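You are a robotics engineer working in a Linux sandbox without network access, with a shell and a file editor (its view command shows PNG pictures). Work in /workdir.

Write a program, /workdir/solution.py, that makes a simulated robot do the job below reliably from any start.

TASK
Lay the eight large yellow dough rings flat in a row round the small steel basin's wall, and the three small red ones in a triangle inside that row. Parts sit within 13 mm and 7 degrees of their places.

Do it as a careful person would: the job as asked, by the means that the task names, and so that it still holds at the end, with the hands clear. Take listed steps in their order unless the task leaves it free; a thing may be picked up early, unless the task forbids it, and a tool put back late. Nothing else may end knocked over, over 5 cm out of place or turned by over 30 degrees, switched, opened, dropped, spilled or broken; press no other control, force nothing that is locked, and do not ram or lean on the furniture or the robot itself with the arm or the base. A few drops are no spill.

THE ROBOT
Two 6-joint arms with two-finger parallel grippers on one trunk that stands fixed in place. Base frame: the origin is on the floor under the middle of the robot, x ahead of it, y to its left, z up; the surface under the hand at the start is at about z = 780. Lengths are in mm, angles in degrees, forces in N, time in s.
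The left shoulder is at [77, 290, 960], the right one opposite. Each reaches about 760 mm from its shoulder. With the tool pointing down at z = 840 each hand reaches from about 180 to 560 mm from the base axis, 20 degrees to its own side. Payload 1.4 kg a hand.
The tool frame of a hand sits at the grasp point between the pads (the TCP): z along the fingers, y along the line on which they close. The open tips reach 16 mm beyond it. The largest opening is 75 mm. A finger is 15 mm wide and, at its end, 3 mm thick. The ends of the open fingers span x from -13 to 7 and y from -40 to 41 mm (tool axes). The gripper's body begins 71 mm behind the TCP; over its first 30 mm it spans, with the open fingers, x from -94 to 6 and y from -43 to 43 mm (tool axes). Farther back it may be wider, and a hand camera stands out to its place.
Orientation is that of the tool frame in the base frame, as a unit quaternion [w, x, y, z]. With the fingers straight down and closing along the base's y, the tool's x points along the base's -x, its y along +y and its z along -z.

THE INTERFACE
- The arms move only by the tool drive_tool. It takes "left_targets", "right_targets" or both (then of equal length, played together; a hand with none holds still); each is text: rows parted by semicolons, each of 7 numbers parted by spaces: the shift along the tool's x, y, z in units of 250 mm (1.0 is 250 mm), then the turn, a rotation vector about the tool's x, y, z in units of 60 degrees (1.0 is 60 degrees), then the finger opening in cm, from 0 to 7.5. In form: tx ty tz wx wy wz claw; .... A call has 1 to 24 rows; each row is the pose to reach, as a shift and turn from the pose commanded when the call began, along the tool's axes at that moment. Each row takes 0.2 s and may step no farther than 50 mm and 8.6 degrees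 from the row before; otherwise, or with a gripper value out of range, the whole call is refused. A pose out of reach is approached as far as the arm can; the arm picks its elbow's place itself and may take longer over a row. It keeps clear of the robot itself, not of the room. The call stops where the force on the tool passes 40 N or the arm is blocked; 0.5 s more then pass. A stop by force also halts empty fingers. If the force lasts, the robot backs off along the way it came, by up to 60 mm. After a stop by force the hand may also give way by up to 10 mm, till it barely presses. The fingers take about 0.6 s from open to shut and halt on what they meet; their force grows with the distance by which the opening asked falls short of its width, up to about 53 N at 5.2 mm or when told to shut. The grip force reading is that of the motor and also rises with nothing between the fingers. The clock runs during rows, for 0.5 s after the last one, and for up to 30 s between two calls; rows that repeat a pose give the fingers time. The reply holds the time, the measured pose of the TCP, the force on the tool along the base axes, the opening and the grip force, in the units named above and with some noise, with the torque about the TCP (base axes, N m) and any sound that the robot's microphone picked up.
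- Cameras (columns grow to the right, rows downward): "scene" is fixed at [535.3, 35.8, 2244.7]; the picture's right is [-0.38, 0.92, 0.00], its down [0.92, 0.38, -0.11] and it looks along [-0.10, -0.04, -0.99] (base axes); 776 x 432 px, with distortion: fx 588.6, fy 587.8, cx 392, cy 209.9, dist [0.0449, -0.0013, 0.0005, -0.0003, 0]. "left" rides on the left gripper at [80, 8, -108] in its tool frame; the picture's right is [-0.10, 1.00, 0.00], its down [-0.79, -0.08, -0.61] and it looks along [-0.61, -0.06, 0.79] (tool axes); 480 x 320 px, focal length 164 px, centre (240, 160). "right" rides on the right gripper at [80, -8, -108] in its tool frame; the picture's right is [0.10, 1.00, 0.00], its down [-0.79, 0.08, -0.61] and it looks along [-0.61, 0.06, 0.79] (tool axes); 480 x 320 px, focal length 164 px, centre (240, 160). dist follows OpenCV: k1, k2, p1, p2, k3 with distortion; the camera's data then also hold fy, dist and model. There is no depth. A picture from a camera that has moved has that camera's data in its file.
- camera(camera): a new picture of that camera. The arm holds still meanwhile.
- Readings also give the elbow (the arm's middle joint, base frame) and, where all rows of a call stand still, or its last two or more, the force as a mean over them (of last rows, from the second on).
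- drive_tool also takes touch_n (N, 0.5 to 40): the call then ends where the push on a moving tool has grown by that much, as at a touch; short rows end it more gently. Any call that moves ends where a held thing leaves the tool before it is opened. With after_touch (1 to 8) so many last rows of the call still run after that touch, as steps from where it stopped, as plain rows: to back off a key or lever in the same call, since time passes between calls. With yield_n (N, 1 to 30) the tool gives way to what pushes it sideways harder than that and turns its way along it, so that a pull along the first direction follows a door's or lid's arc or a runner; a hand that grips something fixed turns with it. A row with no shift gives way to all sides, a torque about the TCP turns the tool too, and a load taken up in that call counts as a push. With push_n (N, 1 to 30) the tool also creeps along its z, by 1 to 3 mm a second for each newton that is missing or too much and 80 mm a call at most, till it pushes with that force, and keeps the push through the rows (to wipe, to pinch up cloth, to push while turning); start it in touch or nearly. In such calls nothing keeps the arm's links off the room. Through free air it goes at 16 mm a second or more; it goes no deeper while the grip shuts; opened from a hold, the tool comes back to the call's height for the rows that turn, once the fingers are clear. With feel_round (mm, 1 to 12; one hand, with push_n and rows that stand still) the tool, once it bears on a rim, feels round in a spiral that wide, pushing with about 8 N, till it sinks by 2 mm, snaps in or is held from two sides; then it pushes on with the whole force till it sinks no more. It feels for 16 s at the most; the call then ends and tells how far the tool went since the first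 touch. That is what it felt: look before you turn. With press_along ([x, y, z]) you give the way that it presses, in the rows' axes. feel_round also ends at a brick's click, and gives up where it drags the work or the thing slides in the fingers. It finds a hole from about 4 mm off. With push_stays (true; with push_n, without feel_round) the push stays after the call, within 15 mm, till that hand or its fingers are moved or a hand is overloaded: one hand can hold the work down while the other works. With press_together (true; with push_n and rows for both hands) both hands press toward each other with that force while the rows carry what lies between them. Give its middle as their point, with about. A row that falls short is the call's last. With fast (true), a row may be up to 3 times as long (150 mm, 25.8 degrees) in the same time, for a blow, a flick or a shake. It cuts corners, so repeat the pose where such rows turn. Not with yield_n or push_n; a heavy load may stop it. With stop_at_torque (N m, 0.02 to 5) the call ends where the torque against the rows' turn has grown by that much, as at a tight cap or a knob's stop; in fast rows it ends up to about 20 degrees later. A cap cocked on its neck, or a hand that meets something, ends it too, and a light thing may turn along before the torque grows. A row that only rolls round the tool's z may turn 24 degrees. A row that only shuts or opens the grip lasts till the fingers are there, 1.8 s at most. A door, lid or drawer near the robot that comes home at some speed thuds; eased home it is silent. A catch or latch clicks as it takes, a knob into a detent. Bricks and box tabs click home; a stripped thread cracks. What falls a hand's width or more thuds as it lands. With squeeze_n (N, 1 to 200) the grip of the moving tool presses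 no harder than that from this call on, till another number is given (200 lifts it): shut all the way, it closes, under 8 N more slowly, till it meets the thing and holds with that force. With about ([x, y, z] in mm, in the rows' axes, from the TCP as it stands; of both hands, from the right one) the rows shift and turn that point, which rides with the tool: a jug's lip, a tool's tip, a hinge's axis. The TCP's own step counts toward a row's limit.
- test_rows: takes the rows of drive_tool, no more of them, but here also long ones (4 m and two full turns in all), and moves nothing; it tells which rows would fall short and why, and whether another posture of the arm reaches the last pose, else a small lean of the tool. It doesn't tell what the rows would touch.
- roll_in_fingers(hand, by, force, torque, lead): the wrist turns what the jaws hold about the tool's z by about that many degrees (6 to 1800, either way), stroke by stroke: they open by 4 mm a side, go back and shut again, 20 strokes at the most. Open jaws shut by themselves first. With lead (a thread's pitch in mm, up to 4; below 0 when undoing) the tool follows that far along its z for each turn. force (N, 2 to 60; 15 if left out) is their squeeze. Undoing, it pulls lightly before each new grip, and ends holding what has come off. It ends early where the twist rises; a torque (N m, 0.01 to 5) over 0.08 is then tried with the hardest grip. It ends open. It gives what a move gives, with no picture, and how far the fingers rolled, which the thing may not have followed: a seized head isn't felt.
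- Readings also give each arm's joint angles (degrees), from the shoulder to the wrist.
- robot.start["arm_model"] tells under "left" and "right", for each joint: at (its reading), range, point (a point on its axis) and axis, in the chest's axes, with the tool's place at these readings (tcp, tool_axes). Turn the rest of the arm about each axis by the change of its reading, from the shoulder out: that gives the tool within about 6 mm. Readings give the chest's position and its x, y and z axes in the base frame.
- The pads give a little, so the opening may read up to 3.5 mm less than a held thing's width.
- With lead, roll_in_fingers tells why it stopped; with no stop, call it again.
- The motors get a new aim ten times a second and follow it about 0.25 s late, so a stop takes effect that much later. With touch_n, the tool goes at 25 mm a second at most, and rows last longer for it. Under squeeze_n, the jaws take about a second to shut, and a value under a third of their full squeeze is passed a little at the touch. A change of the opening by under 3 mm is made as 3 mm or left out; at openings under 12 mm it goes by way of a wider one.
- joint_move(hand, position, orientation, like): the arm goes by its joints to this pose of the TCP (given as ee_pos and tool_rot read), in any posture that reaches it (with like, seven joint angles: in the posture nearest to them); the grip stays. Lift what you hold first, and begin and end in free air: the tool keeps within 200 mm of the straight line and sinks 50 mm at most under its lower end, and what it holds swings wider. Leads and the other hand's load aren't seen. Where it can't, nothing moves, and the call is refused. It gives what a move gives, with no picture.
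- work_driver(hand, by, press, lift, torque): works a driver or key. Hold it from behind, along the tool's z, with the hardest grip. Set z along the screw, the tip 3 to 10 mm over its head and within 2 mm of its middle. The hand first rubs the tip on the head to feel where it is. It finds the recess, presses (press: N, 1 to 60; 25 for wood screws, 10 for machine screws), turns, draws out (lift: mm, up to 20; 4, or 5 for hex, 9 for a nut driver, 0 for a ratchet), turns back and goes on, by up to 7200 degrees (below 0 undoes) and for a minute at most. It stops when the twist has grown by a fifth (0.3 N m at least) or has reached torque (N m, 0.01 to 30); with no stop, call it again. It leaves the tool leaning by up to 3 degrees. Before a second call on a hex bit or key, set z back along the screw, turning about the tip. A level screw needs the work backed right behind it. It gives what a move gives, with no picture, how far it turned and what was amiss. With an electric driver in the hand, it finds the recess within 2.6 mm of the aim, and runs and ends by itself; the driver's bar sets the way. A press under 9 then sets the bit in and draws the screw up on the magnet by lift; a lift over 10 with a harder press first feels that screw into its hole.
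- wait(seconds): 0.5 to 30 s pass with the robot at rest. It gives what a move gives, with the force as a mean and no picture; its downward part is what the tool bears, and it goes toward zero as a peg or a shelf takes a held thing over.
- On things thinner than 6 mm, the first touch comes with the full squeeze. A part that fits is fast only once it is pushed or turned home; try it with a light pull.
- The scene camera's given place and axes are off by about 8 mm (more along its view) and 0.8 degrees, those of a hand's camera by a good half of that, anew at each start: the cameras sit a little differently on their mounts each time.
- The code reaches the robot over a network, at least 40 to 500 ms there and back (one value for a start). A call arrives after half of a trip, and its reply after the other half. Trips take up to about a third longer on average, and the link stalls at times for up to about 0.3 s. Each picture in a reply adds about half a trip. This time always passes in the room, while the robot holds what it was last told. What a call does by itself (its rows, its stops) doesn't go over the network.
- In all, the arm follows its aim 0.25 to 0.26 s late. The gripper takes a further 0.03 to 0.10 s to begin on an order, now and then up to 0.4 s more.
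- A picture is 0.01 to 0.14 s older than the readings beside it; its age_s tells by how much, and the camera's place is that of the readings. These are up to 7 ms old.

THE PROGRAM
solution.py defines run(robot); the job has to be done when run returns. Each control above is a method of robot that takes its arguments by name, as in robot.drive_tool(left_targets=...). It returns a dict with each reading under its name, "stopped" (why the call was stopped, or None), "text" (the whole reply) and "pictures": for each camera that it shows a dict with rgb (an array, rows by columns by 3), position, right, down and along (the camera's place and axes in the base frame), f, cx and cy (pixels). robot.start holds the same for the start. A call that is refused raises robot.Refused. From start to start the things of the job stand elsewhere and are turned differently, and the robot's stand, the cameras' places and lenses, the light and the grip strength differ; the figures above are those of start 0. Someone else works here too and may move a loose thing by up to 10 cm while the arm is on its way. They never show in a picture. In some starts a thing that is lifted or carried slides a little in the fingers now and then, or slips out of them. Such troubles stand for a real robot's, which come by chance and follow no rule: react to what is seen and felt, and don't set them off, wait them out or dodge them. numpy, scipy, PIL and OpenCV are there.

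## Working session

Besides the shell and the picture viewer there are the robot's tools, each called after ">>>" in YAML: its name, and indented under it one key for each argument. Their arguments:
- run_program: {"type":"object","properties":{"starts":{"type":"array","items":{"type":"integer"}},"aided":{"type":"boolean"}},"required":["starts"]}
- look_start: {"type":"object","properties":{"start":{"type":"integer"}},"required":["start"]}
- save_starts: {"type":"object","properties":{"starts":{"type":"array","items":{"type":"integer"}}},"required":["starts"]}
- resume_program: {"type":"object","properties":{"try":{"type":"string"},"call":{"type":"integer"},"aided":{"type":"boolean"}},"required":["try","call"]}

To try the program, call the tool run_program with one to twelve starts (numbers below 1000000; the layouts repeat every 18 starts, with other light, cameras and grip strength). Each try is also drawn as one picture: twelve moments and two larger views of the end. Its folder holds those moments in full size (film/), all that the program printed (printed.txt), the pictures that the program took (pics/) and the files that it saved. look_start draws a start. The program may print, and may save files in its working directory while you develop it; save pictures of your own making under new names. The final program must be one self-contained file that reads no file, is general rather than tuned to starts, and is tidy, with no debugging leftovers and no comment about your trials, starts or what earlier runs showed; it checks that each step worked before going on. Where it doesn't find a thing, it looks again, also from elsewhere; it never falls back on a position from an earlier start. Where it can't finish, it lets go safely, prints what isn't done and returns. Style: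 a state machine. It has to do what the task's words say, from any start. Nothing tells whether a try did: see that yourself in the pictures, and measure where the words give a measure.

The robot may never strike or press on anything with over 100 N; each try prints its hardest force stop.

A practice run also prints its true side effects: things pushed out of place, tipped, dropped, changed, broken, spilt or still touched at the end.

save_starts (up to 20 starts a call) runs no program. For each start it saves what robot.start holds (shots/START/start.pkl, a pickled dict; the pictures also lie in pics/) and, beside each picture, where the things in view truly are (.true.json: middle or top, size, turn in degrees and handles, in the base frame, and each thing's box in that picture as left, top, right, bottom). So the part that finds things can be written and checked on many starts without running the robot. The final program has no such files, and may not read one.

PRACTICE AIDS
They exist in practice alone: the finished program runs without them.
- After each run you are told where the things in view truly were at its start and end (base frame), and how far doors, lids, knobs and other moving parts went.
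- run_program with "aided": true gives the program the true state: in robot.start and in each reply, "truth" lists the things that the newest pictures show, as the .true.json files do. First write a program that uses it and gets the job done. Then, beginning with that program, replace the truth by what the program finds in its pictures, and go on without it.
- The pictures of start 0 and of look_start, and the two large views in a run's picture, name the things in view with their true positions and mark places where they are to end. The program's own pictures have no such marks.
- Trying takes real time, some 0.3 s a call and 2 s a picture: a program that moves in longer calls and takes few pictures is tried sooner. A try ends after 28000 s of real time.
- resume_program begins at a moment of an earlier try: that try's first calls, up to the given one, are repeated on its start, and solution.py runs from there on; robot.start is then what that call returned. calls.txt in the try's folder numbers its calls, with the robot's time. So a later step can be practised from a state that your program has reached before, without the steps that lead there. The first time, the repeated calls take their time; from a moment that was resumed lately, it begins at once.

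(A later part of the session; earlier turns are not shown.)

```bash
cd /workdir; cat dev/p4_job.py dev/p5_dbg.py
```

```text
# ---------------------------------------------------------------------------- the job

State = Enum("State", "SURVEY CALIBRATE SEARCH DECIDE APPROACH GRASP CARRY LAY INSPECT RECOVER FINISH DONE")
MOST_VISITS = {State.SURVEY: 90, State.CALIBRATE: 5, State.CARRY: 80, State.RECOVER: 20}
MOST_TRIES = 8                                # for each ring
STAGES = (26.0, 13.0)                         # on its way down, the hand stops to look at these heights
RELEASE = 4.0                                 # the fingers open so much wider than a ring


def match(seen, known):
    """Pair the things that a hand camera shows with known ones, allowing for a common shift."""
    pairs = [(a, b) for a in seen for b in known if a.kind == b.kind and apart(a.centre, b.centre) < 90]
    if not pairs:
        return []
    shifts = np.array([b.centre - a.centre for a, b in pairs])
    agree = apart(shifts[:, None], shifts) < 15
    best = np.argmax(agree.sum(1) - norm(shifts) / 40)
    return [pair for pair, fits in zip(pairs, agree[best]) if fits]


class Job:
    """The state machine: each state is a method that returns the next state."""

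    def __init__(self, robot):
        self.robot = robot
        self.arms = []
        self.arms += [Arm(robot, side, self.arms) for side in ("left", "right")]
        self.table = None
        self.transfer = None                  # the one under way
        self.rotation = self.target = None    # how and where its ring is to be set down
        self.tried_places = []
        self.searched = set()
        self.calibrated = False

    def run(self):
        state, visits = State.SURVEY, Counter()
        while state is not State.DONE:
            visits[state] += 1
            if visits[state] > MOST_VISITS.get(state, np.inf):
                state = State.FINISH
            dbg("==", state.name)  #DBG
            try:
                state = getattr(self, state.name.lower())()
            except (Stopped, self.robot.Refused) as reason:
                print(f"{state.name.lower()} was cut short: {reason}")
                state = State.RECOVER

    # Finding things

    def survey(self):
        """With both arms out of the way, see what lies where."""
        for arm in self.arms:
            arm.park()
            arm.refit()
        for _ in range(3):
            view = View(self.robot.camera(camera="scene")["pictures"]["scene"])
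            rim = find_basin(view, Grid(*WORKSPACE), (30, 30, 1.5))
            if rim:
                break
        else:
            rim = next(filter(None, (find_basin(*picture, (30, 30, 5)) for picture in self.sweep())), None)
        if not rim:
            print("The basin is nowhere to be seen.")
            self.table = None
            return State.FINISH
        table = Table(view, at_height(rim.centre, RIM_Z))
        if self.table:
            table.inherit(self.table)
        self.table = table
        dbg_table(table)  #DBG
        if not self.calibrated:               # it holds only if none of its landmarks was moved meanwhile
            self.calibrated = all(arm.landmarks and all(table.shows(place) for *_, place in arm.landmarks)
                                  for arm in self.arms)
        return State.DECIDE if self.calibrated else State.CALIBRATE

    def sweep(self):
        """Hand camera pictures of all the table within reach, each with a grid for its middle."""
        for arm in self.arms:
            inward = -np.sign(arm.kinematics.base[1])
            for azimuth, radius in ((35, 380), (30, 560), (0, 540), (0, 350), (-25, 380)):
                point = at_height(arm.kinematics.base + radius * heading(inward * azimuth), TABLE_Z)
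                pose = viewpoint(arm, self.table, point, 0.0)
                if pose:
                    arm.travel(*pose)
                    yield arm.look(), Grid(point - 200, point + 200)
            arm.park()

    def search(self):
        """Look with the hand cameras for rings that the scene camera doesn't show."""
        table = self.table
        for view, grid in self.sweep():
            for ring in find_rings(view, grid, table.resting, (30, 30, 8), 30.0):
                near = any(other.kind == ring.kind and apart(other.centre, ring.centre) < 15 for other in table.rings)
                if table.lacks(ring.kind) and not near:
                    table.seat(ring, ring.normal)
                    table.rings.append(replace(ring, sightings=[]))
            if not any(map(table.lacks, COUNT)):
                break
        return State.SURVEY

    def calibrate(self):
        """Learn how each arm's readings and camera sit in the scene camera's frame."""
        table = self.table
        for arm in self.arms:
            arm.forget()
            own = [ring.centre for ring in table.rings if ring.centre[1] * arm.kinematics.base[1] > 0]
            middle = np.mean(own, 0) if own else at_height(arm.kinematics.base + (380, 0, 0), BOARD_Z)
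            between = (middle + table.basin) / 2
            aims = (table.basin, 0), (middle, -60), (middle, 60), (between, 0), (between, -50), (between, 50)
            for count, (point, roll) in enumerate(aims):
                pose = viewpoint(arm, table, point, roll)
                if not pose or (count >= 4 and arm.knows_fingertips()):
                    continue
                if arm.opening < 75.0:
                    arm.open(75.0)
                arm.travel(*pose)
                view = arm.look()
                if not arm.knows_fingertips():
                    arm.sight_fingertips(view)
                    arm.fit_mount()
                self.take_bearings(arm, view, point)
            arm.park()
        return State.SURVEY

    def take_bearings(self, arm, view, point, least=1):
        """Refit an arm's frame to all that its view shows round a point; tells whether that was enough."""
        table, grid = self.table, Grid(point - 230, point + 230)
        seen = [*find_rings(view, grid, table.resting, (30, 30, 30), 15.0), find_basin(view, grid, (30, 30, 30))]
        pairs = match(list(filter(None, seen)), table.rings + [Ring("steel", table.basin)])
        if len(pairs) >= least:
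            for thing, known in pairs:
                arm.note(view, thing, known.centre)
            arm.refit()
        dbg(arm.side, "seen", len(seen) - 1, "rim", seen[-1] and seen[-1].centre, "pairs", len(pairs), "tips", [len(r) for r in arm.tip_rays.values()], "mount", arm.mount - arm.given_mount, "offsets", arm.offsets, arm.shift)  #DBG
        return len(pairs) >= least

    def look(self, arm):
        """A hand camera's picture, and the basin's rim if it is seen near its known place."""
        view, basin = arm.look(), self.table.basin
        rim = apart(view.position, basin) < 260 and locate_basin(view, basin, 10.0, (6, 6, 3))
        if not rim or apart(rim.centre, basin) > 18:
            return view, None
        view.allow_for_glare(rim.centre)
        return view, rim

    # Choosing

    def decide(self):
        """Choose the next transfer: the yellow row first, and rings astray in the basin before others."""
        table = self.table
        if any(map(table.is_doubtful, table.rings)):
            return State.INSPECT
        for kind in COUNT:
            places = table.free_places(kind)
            loose = [ring for ring in table.rings
                     if ring.kind == kind and not table.is_placed(ring) and ring.tries < MOST_TRIES]
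            strays = [ring for ring in loose if table.holds(ring.centre)]
            outside = [ring for ring in loose if ring not in strays]
            choices = [([ring], place) for ring in strays for place in places + [None]]
            choices += [(outside, place) for place in places if outside]
            for rings, place in choices:
                if place is None or table.roomiest(kind, place, rings[0])[1] > -3:
                    self.transfer = plan_transfer(self.arms, table, rings, place)
                    if self.transfer:
                        dbg_transfer(self.transfer, place)  #DBG
                        return State.APPROACH
            if places and table.lacks(kind) and kind not in self.searched:
                self.searched.add(kind)
                return State.SEARCH
            if places and loose and self.make_room(kind, places[0]):
                return State.DECIDE
        return State.FINISH

    def make_room(self, kind, place):
        """Mark the placed ring that crowds a place most for laying anew; tells whether there is one."""
        gaps = self.table.gaps(kind, place)[1:]
        crowding = [(gap, ring) for gap, ring in zip(gaps, self.table.rings)
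                    if gap < 0 and self.table.is_placed(ring) and ring.tries < MOST_TRIES]
        if crowding:
            ring = min(crowding, key=lambda entry: entry[0])[1]
            ring.faulty = ring.examined = True
        return bool(crowding)

    # Picking up

    def approach(self):
        """Hover over the ring and see how it lies; plan anew where that is not as was thought."""
        arm, ring = self.transfer.arm, self.transfer.ring
        ring.tries += 1
        arm.open(approach_opening(self.table, ring))
        for attempt in range(4):
            grip, normal, height = self.transfer.grip, ring.normal, ring.centre[2]
            arm.hover(grip.position, grip.rotation)
            view, _ = self.look(arm)
            seen = locate_ring(view, ring, 15.0, (10, 10, 5))
            dbg_seen("hover", arm, ring, seen)  #DBG
            if not seen:
                if attempt == 0 and self.take_bearings(arm, view, ring.centre, 2):
                    continue
                self.table.rings.remove(ring)
                break
            self.table.seat(ring, seen.normal)
            arm.note(view, seen, ring.centre)
            arm.anchor(view, seen, ring.centre)
            ring.sightings = [(view, ring.centre)] + seen.sightings[1:]
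            if angle_between(normal, ring.normal) < 6 and abs(height - ring.centre[2]) < 2:
                return State.GRASP
            self.transfer = plan_transfer([arm], self.table, [ring], self.transfer.place)
            if not self.transfer:
                break
            dbg_transfer(self.transfer, None)  #DBG
        return State.SURVEY

    def grasp(self):
        """Lower the fingers on both sides of the ring, close them lightly and lift it."""
        arm, ring, grip = self.transfer.arm, self.transfer.ring, self.transfer.grip
        if self.straddle():
            arm.take(ring.in_tool(grip.position, grip.rotation))
            self.table.rings.remove(ring)
            self.tried_places = []
            arm.refit()
            arm.rise()
            if arm.check_held(self.look(arm)[0]):
                return State.CARRY
            self.table.rings.append(replace(ring, examined=False))
        arm.let_go(approach_opening(self.table, ring))
        return State.SURVEY

    def straddle(self):
        """Bring the open fingers down by sight; tells whether the ring now lies between them."""
        arm, ring, grip = self.transfer.arm, self.transfer.ring, self.transfer.grip
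        sighted = False
        for height in STAGES:
            arm.lower(grip.position + height * upward(grip.rotation), grip.rotation)
            view, _ = self.look(arm)
            seen = locate_ring(view, ring, 7.5, (5, 5, 3), 8.0)
            dbg_seen("low %d miss %s" % (height, (arm.pose()[0] - grip.position - height * upward(grip.rotation)) @ grip.rotation), arm, ring, seen)  #DBG
            if seen:
                arm.anchor(view, seen, ring.centre)
                sighted = True
        if not sighted:
            return False
        flat = ring.tilt < 10
        touched = arm.touch_down(grip.position, grip.rotation, 4.0 if flat else 1.0)
        dbg("  down", (arm.pose()[0] - grip.position) @ grip.rotation, touched, "bend %.0f" % arm.kinematics.margins(arm.joints)[ELBOW])  #DBG
        if arm.pose()[0][2] > grip.position[2] + 7:       # a finger stands on something
            return False
        if flat and touched:
            arm.note_touch(ring.centre[2] - TUBE)
        return True

    # Setting down

    def carry(self):
        """Bring the ring over its place."""
        arm, place = self.transfer.arm, self.transfer.place
        self.rotation = plan_drop(arm, self.table, place)
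        if self.rotation is not None:
            dbg_drop(arm, self.table, place, self.rotation)  #DBG
            arm.hover(arm.over(place, self.rotation, 0), self.rotation)
            if self.line_up():
                return State.LAY
        return self.divert()

    def line_up(self):
        """Look at the place and its neighbours, and choose the very point; tells whether all is well."""
        arm, place, table = self.transfer.arm, self.transfer.place, self.table
        view, rim = self.look(arm)
        if not arm.check_held(view):
            raise Stopped("the ring is no longer in the fingers")
        if table.holds(place):
            dbg("  rim", rim and rim.centre - table.basin)  #DBG
            if not rim:
                return False
            arm.note(view, rim, table.basin)
            arm.anchor(view, rim, table.basin)
        seen = find_rings(view, Grid(place - 100, place + 100), table.resting, (6, 6, 1.5), 5.0)
        dbg_neighbours(table, seen)  #DBG
        table.take_in(seen)
        self.target, gap = table.roomiest(arm.held.kind, place)
        dbg("  target", self.target - place, "gap %.1f" % gap)  #DBG
        return gap > -4

    def divert(self):
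        """The place can't be used: head for a spare spot on a board instead."""
        transfer, table = self.transfer, self.table
        self.tried_places.append(transfer.place)
        spots = [spot for spot in table.spare_spots(transfer.ring.kind) if not table.holds(spot)
                 and all(apart(spot, tried) > 30 for tried in self.tried_places)]
        if not spots:
            self.put_back()
            return State.SURVEY
        transfer.place = min(spots, key=lambda spot: apart(spot, transfer.ring.centre))
        transfer.arm.refit()
        return State.CARRY

    def lay(self):
        """Lower the ring by sight, set it down and let go."""
        arm, rotation = self.transfer.arm, self.rotation
        for height in STAGES:
            arm.lower(arm.over(self.target, rotation, height), rotation)
            dbg("  low %d miss" % height, arm.pose()[0] - arm.over(self.target, rotation, height))  #DBG
            if not self.line_up():
                arm.rise()
                return self.divert()
        touched = arm.touch_down(arm.over(self.target, rotation, 0), rotation, 3.0)
        dbg("  laid", arm.pose()[0] - arm.over(self.target, rotation, 0), touched, "bend %.0f" % arm.kinematics.margins(arm.joints)[ELBOW])  #DBG
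        self.table.rings.append(Ring(arm.held.kind, self.target, tries=self.transfer.ring.tries))
        arm.let_go(arm.held.width + RELEASE)
        dbg_laid(self)  #DBG
        return State.SURVEY

    def put_back(self):
        """Set the held ring down where it was taken from."""
        arm, grip = self.transfer.arm, self.transfer.grip
        arm.refit()
        arm.hover(grip.position, grip.rotation)
        arm.touch_down(grip.position, grip.rotation, 0.0)
        arm.let_go(arm.held.width + RELEASE)

    # Checking

    def inspect(self):
        """See from several sides whether the rings that lie close to something lie flat."""
        table = self.table
        rings = list(filter(table.is_doubtful, table.rings))
        middle = np.mean([ring.centre for ring in rings], 0)
        arm = min(self.arms, key=lambda arm: apart(arm.kinematics.base, middle))
        views = []
        for pose in filter(None, (viewpoint(arm, table, middle, roll, 235.0) for roll in (-70, 0, 70))):
            arm.travel(*pose)
            view, rim = self.look(arm)
            if rim:
                arm.anchor(view, rim, table.basin)
                views.append(view)
        for ring in rings:
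            ring.examined = True
            seen = list(filter(None, (locate_ring(view, ring, 7.5, (5, 5, 3), 5.0) for view in views)))
            if len(seen) > 1:
                normal = fit_outline(ring.kind, [one.sightings[0] for one in seen], UP, (5, 5, 3), 20.0)[1]
                dbg_inspect(table, ring, seen, normal)  #DBG
                if angle_between(normal, UP) > 6:
                    ring.faulty = True
                    table.seat(ring, normal)
        return State.SURVEY

    def recover(self):
        """After a stop: get clear, and go on with the ring if it is still in the fingers."""
        for arm in self.arms:
            if arm.held and arm.check_held(self.look(arm)[0]):
                arm.rise()
                return self.divert()
            if not arm.parked:
                arm.let_go(arm.held.width + RELEASE if arm.held else arm.opening)
        return State.SURVEY

    def finish(self):
        """Leave the hands empty and clear, and say what is not done."""
        for arm in self.arms:
            try:
                if arm.held:
                    self.put_back()
                arm.park()
            except (Stopped, self.robot.Refused) as reason:
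                print(f"The {arm.side} hand could not be brought clear: {reason}")
        missing = {kind: len(self.table.free_places(kind)) if self.table else count for kind, count in COUNT.items()}
        for kind, count in missing.items():
            if count:
                print(f"Not done: {count} of the {COUNT[kind]} {kind} rings are not flat in their places.")
        if not any(missing.values()):
            print("All rings lie in their places.")
        return State.DONE


def run(robot):
    Job(robot).run()


# ---- development wrapper
import pickle, time, traceback
np.set_printoptions(precision=1, suppress=True, linewidth=200)
LIMIT = 1500
_L = {"log": [], "truth": {}, "clock": 0.0, "f": None, "t0": time.time()}

def dbg(*a):
    if _L["f"] is None: _L["f"] = open("dbg.txt", "w")
    if a and a[0] == "==": a = a + ("t=%.0f call=%d" % (_L["clock"], len(_L["log"])),)
    print(*a, file=_L["f"], flush=True)

def _true(kind, point):
    """True ring nearest to a table-frame point; returns it with its centre in the table frame."""
    off = _L.get("off")
    c = [x for x in _L["truth"].get("last", []) if "dough ring" in x["name"] and kind in x["name"]]
    if off is None or not c: return None
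    x = min(c, key=lambda x: apart(off(np.array(x["centre"])), point))
    return off(np.array(x["centre"])), x["tilt"]

def dbg_table(t):
    T = _L["truth"].get("last", [])
    s = ""
    b = [x for x in T if "small steel basin" in x["name"]]
    if b:
        b = np.array(b[0]["centre"]); d = at_height(t.basin - b, 0)
        B = np.array([x["centre"] for x in T if "dough ring" in x["name"]]); A = np.array([r.centre for r in t.rings])
        if "off" not in _L:
            D = apart(A[:, None], B + d); j = D.argmin(1); ok = D.min(1) < 25
            za, zb = A[ok, 0] + 1j * A[ok, 1], B[j[ok], 0] + 1j * B[j[ok], 1]
            k = np.linalg.lstsq(np.c_[zb, np.ones(len(zb))], za, rcond=None)[0]
            _L["off"] = lambda p: np.array([(k[0] * (p[0] + 1j * p[1]) + k[1]).real, (k[0] * (p[0] + 1j * p[1]) + k[1]).imag, p[2]])
            dbg("  scene scale %.4f turn %.2f" % (abs(k[0]), np.angle(k[0], deg=True)))
        s = "basin err %s TRUE " % (t.basin - _L["off"](b))[:2] + " ".join("r%.1f/a%.0f/z%.1f/t%.0f" % (apart(c, b), bearing(c - b), c[2], x["tilt"]) for x in T if "dough ring" in x["name"] for c in [np.array(x["centre"])] if apart(c, b) < 119)
    if _L.get("laid") and "off" in _L:
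        kind, target, R, b0 = _L.pop("laid"); x = _true(kind, target)
        if x: dbg("  LAYERR", kind, "basin" if apart(target, b0) < 119 else "board", (x[0] - target) @ R, "tilt %.0f" % x[1], "basin moved %.1f" % apart(b0, t.basin))
    dbg("  table", t.basin[:2], len(t.rings), "placed", sum(map(t.is_placed, t.rings)), "phase", {k: round(float(v)) for k, v in t.phase.items()}, s)
    dbg("   in basin", " ".join("r%.1f/a%.0f%s" % (apart(r.centre, t.basin), bearing(r.centre - t.basin), "F" * r.faulty) for r in t.rings if t.holds(r.centre)))

def dbg_transfer(t, place):
    a = t.arm; j = a.solve(t.grip.position, t.grip.rotation); w = (a.kinematics.gearing @ j + a.kinematics.zero)[3:]
    dbg("  transfer", a.side, t.ring.kind, t.ring.centre, "tilt %.0f" % t.ring.tilt, "->", t.place, "" if place is None or place is t.place else "RELAY", "cost %.1f" % t.cost, "slant %.0f" % np.degrees(np.arcsin(t.grip.normal[0])), "wrist", w, "tries", t.ring.tries)

def dbg_drop(arm, t, place, R):
    j = arm.solve(arm.over(place, R, 0), R); w = (arm.kinematics.gearing @ j + arm.kinematics.zero)[3:]
    dbg("  drop wrist", w, "closing vs radial %.0f" % ((bearing(R[:, 1]) - bearing(place - t.basin) + 90) % 180 - 90), "back vs inward %.0f" % angle_between(unit(at_height(R[:, 0], 0)), unit(at_height(place - t.basin, 0))), "ring tilt %.0f" % arm.held.carried(np.zeros(3), R).tilt, "clear wall %.1f rings %.1f" % _clear(arm, t, place, R))

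def _clear(arm, t, place, R):
    p = arm.over(place, R, 0); pts = p + np.vstack([finger(GRIP[arm.held.kind], s).reshape(-1, 3) for s in (-1, 1)]) @ R.T
    return t.wall_distance(pts).min(), min([r.distance(pts).min() for r in t.rings] + [99])

def dbg_seen(tag, arm, ring, seen):
    x = _true(ring.kind, ring.centre)
    dbg(" ", tag, "NONE" if seen is None else "d %s tilt %.0f dir %.0f q %.2f" % (seen.centre - ring.centre, seen.tilt, bearing(seen.normal), seen.quality), "guess tilt %.0f dir %.0f" % (ring.tilt, bearing(ring.normal)), "" if x is None else "true d %s tilt %.0f" % (x[0] - ring.centre, x[1]))

def dbg_held(arm, g, seen):
    p, R = arm.pose(); h = seen.in_tool(p, R) if seen else None
    x = _true(g.kind, g.carried(p, R).centre)
    dbg("  held", g.centre, np.degrees(np.arcsin(g.normal[:2])), "->", "NONE" if h is None else "d %s %s q %.2f" % (h.centre - g.centre, np.degrees(np.arcsin(h.normal[:2]) - np.arcsin(g.normal[:2])), seen.quality), "sq %.1f w %.1f" % (arm.squeeze, arm.width), "exp tilt %.0f" % g.carried(p, R).tilt, "" if x is None else "true d %s tilt %.0f" % ((x[0] - p) @ R - g.centre, x[1]))

def dbg_neighbours(t, seen):
    out = []
    for r in seen:
        x = _true(r.kind, r.centre); k = t.ring_at(r.kind, r.centre, 12)
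        out.append("%s%s q%.1f" % ("NEW" if k is None else "", r.centre - (x[0] if x else k.centre if k else 0), r.quality))
    if out: dbg("  near", *out)

def dbg_inspect(t, ring, seen, normal):
    x = _true(ring.kind, ring.centre)
    dbg("  inspect", ring.kind, "n", len(seen), "tilt %.1f" % angle_between(normal, UP), "single", np.array([s.tilt for s in seen]), "q", np.array([s.quality * 10 for s in seen]), "gaps", np.sort(t.gaps(ring.kind, ring.centre, ring))[:2], "" if x is None else "true tilt %.1f" % x[1])

def dbg_laid(job):
    _L["laid"] = (job.transfer.ring.kind, job.target.copy(), job.rotation, job.table.basin.copy())

class _Spy:
    def __init__(self, robot):
        self._r, self.start, self.Refused = robot, robot.start, robot.Refused
    def __getattr__(self, name):
        def call(**kw):
            r = getattr(self._r, name)(**kw)
            _L["clock"] = r.get("clock", _L["clock"])
            if r.get("truth"):
                T = r["truth"]; _L["truth"]["last"] = T.get("things", T) if isinstance(T, dict) else T
            _L["log"].append((name, kw, r))
            if _L["clock"] > LIMIT: raise KeyError("dev limit")
            if r.get("stopped"): dbg("  STOPPED", name, r["stopped"][:90])
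            return r
        return call

def run(robot):
    try:
        _L["job"] = Job(_Spy(robot)); _L["job"].run()
    except Exception:
        dbg(traceback.format_exc()); print(traceback.format_exc()[-300:])
    finally:
        print("clock %.0f calls %d real %.0f" % (_L["clock"], len(_L["log"]), time.time() - _L["t0"]))
        pickle.dump((robot.start, _L["log"]), open("log.pkl", "wb"))
```

```bash
cd /workdir; cat dev/p1_vision.py
```

```text
# ---------------------------------------------------------------------------- pictures

class View:
    """A picture with its camera's pose and the colour maps that the fits work on."""

    def __init__(self, picture):
        self.position = np.array(picture["position"], float)
        axes = np.array([picture["right"], picture["down"], picture["along"]], float).T
        self.axes = Rotation.from_matrix(axes).as_matrix()
        self.focal = np.array([picture["f"], picture.get("fy", picture["f"])])
        self.middle = np.array([picture["cx"], picture["cy"]]) - 0.5
        self.lens = np.array(picture.get("dist", np.zeros(5)), float)
        self.rgb = cv2.GaussianBlur(picture["rgb"].astype(np.float32), (0, 0), 0.7)
        r, g, b = self.rgb.transpose(2, 0, 1)
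        self.yellowness = (g - b) / (g + 25)
        self.redness = (r - g) / (r + g + 25)
        cloth = (self.yellowness > 0.27) & (abs(self.redness) < 0.09) & (g > 60)
        self.cloth, self.cloth_chroma = 0.41, 85.0
        if cloth.sum() > 2000:
            self.cloth, self.cloth_chroma = np.median(self.yellowness[cloth]), np.median((g - b)[cloth])
        not_red = np.clip((0.26 - self.redness) / 0.08, 0, 1)
        self.maps = {                         # each runs from 0 off the thing to 1 on it
            "yellow": np.clip((self.yellowness - self.cloth - 0.03) / 0.16, 0, 1) * not_red,
            "red": np.clip((self.redness - 0.26) / 0.2, 0, 1),
            "steel": np.clip((self.cloth - 0.06 - self.yellowness) / (self.cloth - 0.12), 0, 1),
        }

    def project(self, points):
        local = (points - self.position) @ self.axes
        u = local[..., :2] / np.maximum(local[..., 2:], 1.0)
        if self.lens.any():
            k1, k2, p1, p2, k3 = self.lens
            x, y = u[..., 0], u[..., 1]
            r2 = x * x + y * y
            k = 1 + r2 * (k1 + r2 * (k2 + r2 * k3))
            u = np.stack([x * k + 2 * p1 * x * y + p2 * (r2 + 2 * x * x),
                          y * k + 2 * p2 * x * y + p1 * (r2 + 2 * y * y)], -1)
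        return u * self.focal + self.middle

    def pixels_per_mm(self, point):
        return self.focal[0] / max((point - self.position) @ self.axes[:, 2], 20.0)

    def sample(self, image, pixels):
        """Values of an image at pixels; NaN outside the picture and where it is hidden."""
        return ndimage.map_coordinates(image, [pixels[..., 1], pixels[..., 0]], order=1, cval=np.nan)

    def hull(self, points, margin):
        """The pixels in the convex hull of these points, and within a margin round it."""
        mask = np.zeros(self.rgb.shape[:2], np.uint8)
        pixels = np.clip(self.project(points.reshape(-1, 3)), -5000, 5000)
        cv2.fillConvexPoly(mask, cv2.convexHull(np.int32(np.round(pixels))), 1)
        return cv2.dilate(mask, np.ones((2 * margin + 1,) * 2, np.uint8)) > 0

    def hide(self, points, margin=2):
        """Leave the hull of these points out of all fits."""
        hidden = self.hull(points, margin)
        for image in self.maps.values():
            image[hidden] = np.nan

    def allow_for_glare(self, rim):
        """Inside the basin, where glare makes them pale, tell the rings by any strong colour."""
        inside = self.hull(rim + (RIM_RADIUS - 8) * spokes(UP, 36), 0)
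        r, g, b = self.rgb.transpose(2, 0, 1)
        for kind, chroma in (("yellow", g - b - np.maximum(r - g - 30, 0)), ("red", r - g)):
            strong = np.clip((chroma / self.cloth_chroma - 0.4) / 0.4, 0, 1)
            self.maps[kind] = np.maximum(self.maps[kind], inside * strong)

    def unsquashed(self, centre, axis, ratio):
        """The view in which a thing that is squashed along an axis has its own shape again."""
        squash = np.eye(3) + (ratio - 1) * np.outer(axis, axis)
        view = copy(self)
        view.position, view.axes = centre + np.linalg.solve(squash, self.position - centre), squash @ self.axes
        return view


class Grid:
    """A level grid of cells on which pictures are seen from straight above."""
    CELL = 2.0

    def __init__(self, low, high):
        self.low = np.array(low[:2], float)
        x, y = (np.arange(a, b, self.CELL) for a, b in zip(low[:2], high[:2]))
        self.xy = np.stack(np.meshgrid(x, y, indexing="ij"), -1)

    def resample(self, view, image, z):
        points = np.dstack([self.xy, np.full(self.xy.shape[:2], z)])
        return view.sample(image, view.project(points))

    def band_mean(self, values, inner, outer):
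        """Round each cell: the mean of the seen values in an annulus, and the share seen."""
        n = int(outer / self.CELL) + 1
        r = self.CELL * np.hypot(*np.mgrid[-n:n + 1, -n:n + 1])
        kernel = ((r >= inner) & (r <= outer)).astype(np.float32)
        total, seen = (cv2.filter2D(a.astype(np.float32), -1, kernel / kernel.sum(),
                                    borderType=cv2.BORDER_CONSTANT)
                       for a in (np.nan_to_num(values), np.isfinite(values)))
        return total / np.maximum(seen, 0.05), seen

    def peaks(self, score, least, spacing):
        """The places of the local maxima, best first."""
        size = 2 * int(spacing / self.CELL) + 1
        top = (score >= ndimage.maximum_filter(score, size)) & (score > least)
        return self.xy[top][np.argsort(-score[top])]

    def look_up(self, values, points):
        cell = np.round((points[..., :2] - self.low) / self.CELL).astype(int)
        cell = np.clip(cell, 0, np.array(values.shape) - 1)
        return values[cell[..., 0], cell[..., 1]]


WORKSPACE = ((140.0, -740.0), (860.0, 760.0))


def outline(eye, centre, normal, radius, tube, count):
    """Points on a torus's outer, then inner outline, with their outward and lengthwise directions."""
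    out = spokes(normal, count)
    strand, along = centre + radius * out, np.cross(normal, out)
    side = unit(np.cross(strand - eye, along)) * np.sign((eye - centre) @ normal)
    return (np.vstack([strand + tube * side, strand - tube * side]),
            np.vstack([side, -side]), np.vstack([along, along]), strand)


def trace_edges(view, kind, centre, normal, reach):
    """Search up to reach pixels across a modelled outline for the edge in the picture.

    Returns the outline's points, the edge's offsets from them (pixels, outward), how a
    shift of each point changes its offset, which edges were found and which were in view.
    """
    shape = (RIM_RADIUS, RIM_TUBE, 120) if kind == "steel" else (RADIUS[kind], TUBE, 40)
    points, outward, along, strand = outline(view.position, centre, normal, *shape)
    rays = unit(points - view.position)
    if kind == "steel":
        visible = np.arange(len(points)) < len(strand)
    else:
        visible = norm(np.cross(rays[:, None], strand - view.position)).min(1) > TUBE - 0.4
    visible &= (points - view.position) @ view.axes[:, 2] > 25
    pixels = view.project(points)
    slopes = np.stack([(view.project(points + 0.1 * e) - pixels) / 0.1 for e in np.eye(3)], -1)
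    tangent = unit(np.einsum("nij,nj->ni", slopes, along))
    across = np.column_stack([tangent[:, 1], -tangent[:, 0]])
    across *= np.sign(np.einsum("ni,nij,nj->n", across, slopes, outward))[:, None]

    steps = np.arange(-reach - 1.5, reach + 1.6, 0.5)
    profile = view.sample(view.maps[kind], pixels[:, None] + steps[:, None] * across[:, None])
    visible &= np.isfinite(profile[:, abs(steps) < 1.6]).all(1)
    fall = np.nan_to_num(profile[:, :-4] - profile[:, 4:])
    steps = steps[2:-2]
    best = np.argmax((fall * (1 - 0.3 * (steps / reach) ** 2))[:, 1:-1], 1) + 1
    a, b, c = (fall[np.arange(len(fall)), best + i] for i in (-1, 0, 1))
    found = visible & (b > 0.25)
    offsets = steps[best] + np.clip(0.25 * (a - c) / np.minimum(a - 2 * b + c, -1e-3), -0.75, 0.75)
    return points, offsets, np.einsum("ni,nij->nj", across, slopes), found, visible


def fit_outline(kind, sightings, normal, spread, tilt_spread, capture=4.0):
    """Fit one normal, and a centre for each (view, centre) sighting, to the edges seen.

    spread (mm; along x, y, z) and tilt_spread tell how well the guess is known, capture
    how far off its outline may be.  Returns the centres, the normal, and for each
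    sighting the share of the visible outline that fits and the share that is visible.
    """
    views = [view for view, _ in sightings]
    guess = np.array([centre for _, centre in sightings], float)
    centres, first_normal, count = guess.copy(), normal, len(views)
    swell = np.zeros(count)                   # blur makes an outline seem wider, in pixels
    stiffness = np.r_[np.tile(np.r_[1 / np.asarray(spread, float), 2.0], count),
                      np.full(3, 1 / np.radians(tilt_spread))] ** 2
    for part in (1.0, 0.8, 0.6, 0.4, 0.3, 0.3, 0.3):
        error = np.r_[np.column_stack([guess - centres, -swell]).ravel(), np.cross(normal, first_normal)]
        matrix, pull = np.diag(stiffness), stiffness * error
        quality, seen = [], []
        for i, view in enumerate(views):
            scale = view.pixels_per_mm(centres[i])
            reach = max(1.5, np.ceil(2 * part * capture * scale) / 2)
            points, offsets, slopes, found, visible = trace_edges(view, kind, centres[i], normal, reach)
            misfit = offsets - swell[i]
            rows = np.zeros((len(points), len(pull)))
            rows[:, 4 * i:4 * i + 3], rows[:, 4 * i + 3] = slopes, 1.0
            rows[:, -3:] = np.cross(points - centres[i], slopes)
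            weights = found / (1 + (misfit / (0.35 * reach)) ** 2)
            matrix += rows.T @ (rows * weights[:, None])
            pull += rows.T @ (misfit * weights)
            fits = found * np.exp(-(misfit / (0.6 + 0.4 * scale)) ** 2)
            quality.append(fits.sum() / max(visible.sum(), 1))
            seen.append(visible.mean() * (2 if kind == "steel" else 1))
        step = np.linalg.solve(matrix, pull)
        centres += step[:-3].reshape(count, 4)[:, :3]
        swell += step[3:-3:4]
        normal = turn(step[-3:]) @ normal
    return centres, normal, quality, seen


def leanings(normal):
    """A normal and others that lean from it by up to 45 degrees."""
    leant = [np.cos(a) * normal + np.sin(a) * spokes(normal, n)
             for a, n in ((np.radians(15), 6), (np.radians(30), 10), (np.radians(45), 14))]
    return np.vstack([normal, *leant])


def likely_poses(view, kind, centre, normal, search):
    """Coarse search round a guess: the best few (centre, normal) with unlike normals."""
    steps = np.linspace(-search, search, 2 * int(search / 2.5) + 1)
    axes = spokes(normal, 4)[:2]
    shifts = np.stack(np.meshgrid(steps, steps), -1).reshape(-1, 2) @ axes
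    moved = (view.project(centre + shifts) - view.project(centre))[:, None]
    poses = []
    for leant in leanings(normal):
        flanks, _, _, strand = outline(view.position, centre, leant, RADIUS[kind], TUBE + 4, 20)
        values = view.sample(view.maps[kind], view.project(np.vstack([strand, flanks])) + moved)
        on, outside, inside = np.split(values, 3, axis=1)
        contrast = on - 0.4 * outside - 0.6 * inside
        score = np.nansum(contrast, 1) / np.maximum(np.isfinite(contrast).sum(1), 11)
        poses.append((score.max(), centre + shifts[np.argmax(score)], leant))
    poses.sort(key=lambda pose: -pose[0])
    chosen = []
    for score, place, leant in poses:
        if score > max(0.2, 0.7 * poses[0][0]) and all(angle_between(leant, n) > 25 for _, n in chosen):
            chosen.append((place, leant))
    return chosen[:3]


def locate_ring(view, guess, search, spread, tilt_spread=40.0):
    """The ring near a guess, fitted to this view and to the guess's earlier sightings, or None."""
    best, best_score = None, 0.0
    for centre, normal in likely_poses(view, guess.kind, guess.centre, guess.normal, search):
        sightings = [(view, centre)] + guess.sightings
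        centres, normal, quality, seen = fit_outline(guess.kind, sightings, normal, spread, tilt_spread)
        turned = angle_between(normal, guess.normal)      # one view fits two ways of leaning alike
        score = np.mean(quality) - 0.002 * turned
        if quality[0] > 0.5 and seen[0] > 0.35 and turned < min(3 * tilt_spread + 20, 55) and score > best_score:
            fitted = [(v, c) for (v, _), c in zip(sightings, centres)]
            best, best_score = Ring(guess.kind, centres[0], normal, quality[0], fitted), score
    return best


def find_rings(view, grid, resting, spread, tilt_spread):
    """All rings on a part of the table, the surest first; resting(kind, point) tells how one would lie."""
    rings = []
    for kind, radius in RADIUS.items():
        values = grid.resample(view, view.maps[kind], TABLE_Z + 12)
        on, seen = grid.band_mean(values, radius - 4, radius + 4)
        hole, _ = grid.band_mean(values, 0, radius - 8)
        labels, count = ndimage.label(values > 0.5)
        blobs = [grid.xy[labels == label] for label in range(1, count + 1)]
        blobs = [cells for cells in blobs if 0.3 < len(cells) * grid.CELL ** 2 / (4 * np.pi * radius * TUBE) < 1.8]
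        found = []
        for seed in [*grid.peaks((on - hole) * (seen > 0.4), 0.25, 12), *(cells.mean(0) for cells in blobs)]:
            guess = resting(kind, seed)
            if all(apart(guess.centre, ring.centre) > 10 for ring in found):
                found += filter(None, [locate_ring(view, guess, 7.5, spread, tilt_spread)])
        for cells in blobs:                   # from afar, a leaning ring may show no hole
            guess = resting(kind, cells.mean(0))
            if (view.pixels_per_mm(guess.centre) * (radius - TUBE) < 5
                    and abs(norm(cells - cells.mean(0)).max() - radius - TUBE) < 5):
                found.append(guess)
        for ring in sorted(found, key=lambda ring: -ring.quality):
            if all(other.kind != kind or apart(ring.centre, other.centre) > 10 for other in rings):
                rings.append(ring)
    return rings


def locate_basin(view, guess, capture, spread):
    """The basin's rim near a guess of its middle, or None."""
    centres, _, quality, seen = fit_outline("steel", [(view, guess)], UP, spread, 0.7, capture)
    return Ring("steel", centres[0]) if quality[0] > 0.45 and quality[0] * seen[0] > 0.1 else None


def find_basin(view, grid, spread):
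    values = grid.resample(view, view.maps["steel"], RIM_Z)
    edge = RIM_RADIUS + RIM_TUBE
    wall, seen = grid.band_mean(values, edge - 9, edge - 2)
    around, _ = grid.band_mean(values, edge + 2, edge + 9)
    seeds = grid.peaks((wall - around) * (seen > 0.4), 0.35, 40)[:3]
    return next(filter(None, (locate_basin(view, at_height(seed, RIM_Z), 8.0, spread) for seed in seeds)), None)


def find_fingertip(view, bare, point):
    """The direction to the fingertip near a point, or None; bare shows what is behind it."""
    left, top = np.round(view.project(point)).astype(int) - (20, 16)
    window = np.s_[top:top + 38, left:left + 41]
    front, back = (v.rgb[window][..., :2].mean(-1) for v in (view, bare))
    contrast = back - np.percentile(front[-8:], 15)
    cover = np.clip(((back - front) / np.maximum(contrast, 10) - 0.15) / 0.7, 0, 1)
    labels, _ = ndimage.label(cover > 0.5)
    if not labels[-12:].any():
        return None
    cover *= ndimage.binary_dilation(labels == np.bincount(labels[-12:].ravel())[1:].argmax() + 1, iterations=3)
    width = cover.sum(1)
    row = int(np.argmax(width >= 1.8))        # half the width of the blunt end, whatever the blur
    if not 3 <= row < 30:
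        return None
    column = np.average(np.arange(41), weights=cover[row - 1:row + 2].sum(0))
    if contrast[row - 3:row + 5, max(int(column) - 4, 0):int(column) + 6].min() < 25:
        return None
    pixel = (left + column, top + row - (width[row] - 1.8) / (width[row] - width[row - 1]))
    return unit(view.axes @ np.r_[(pixel - view.middle) / view.focal, 1])
```

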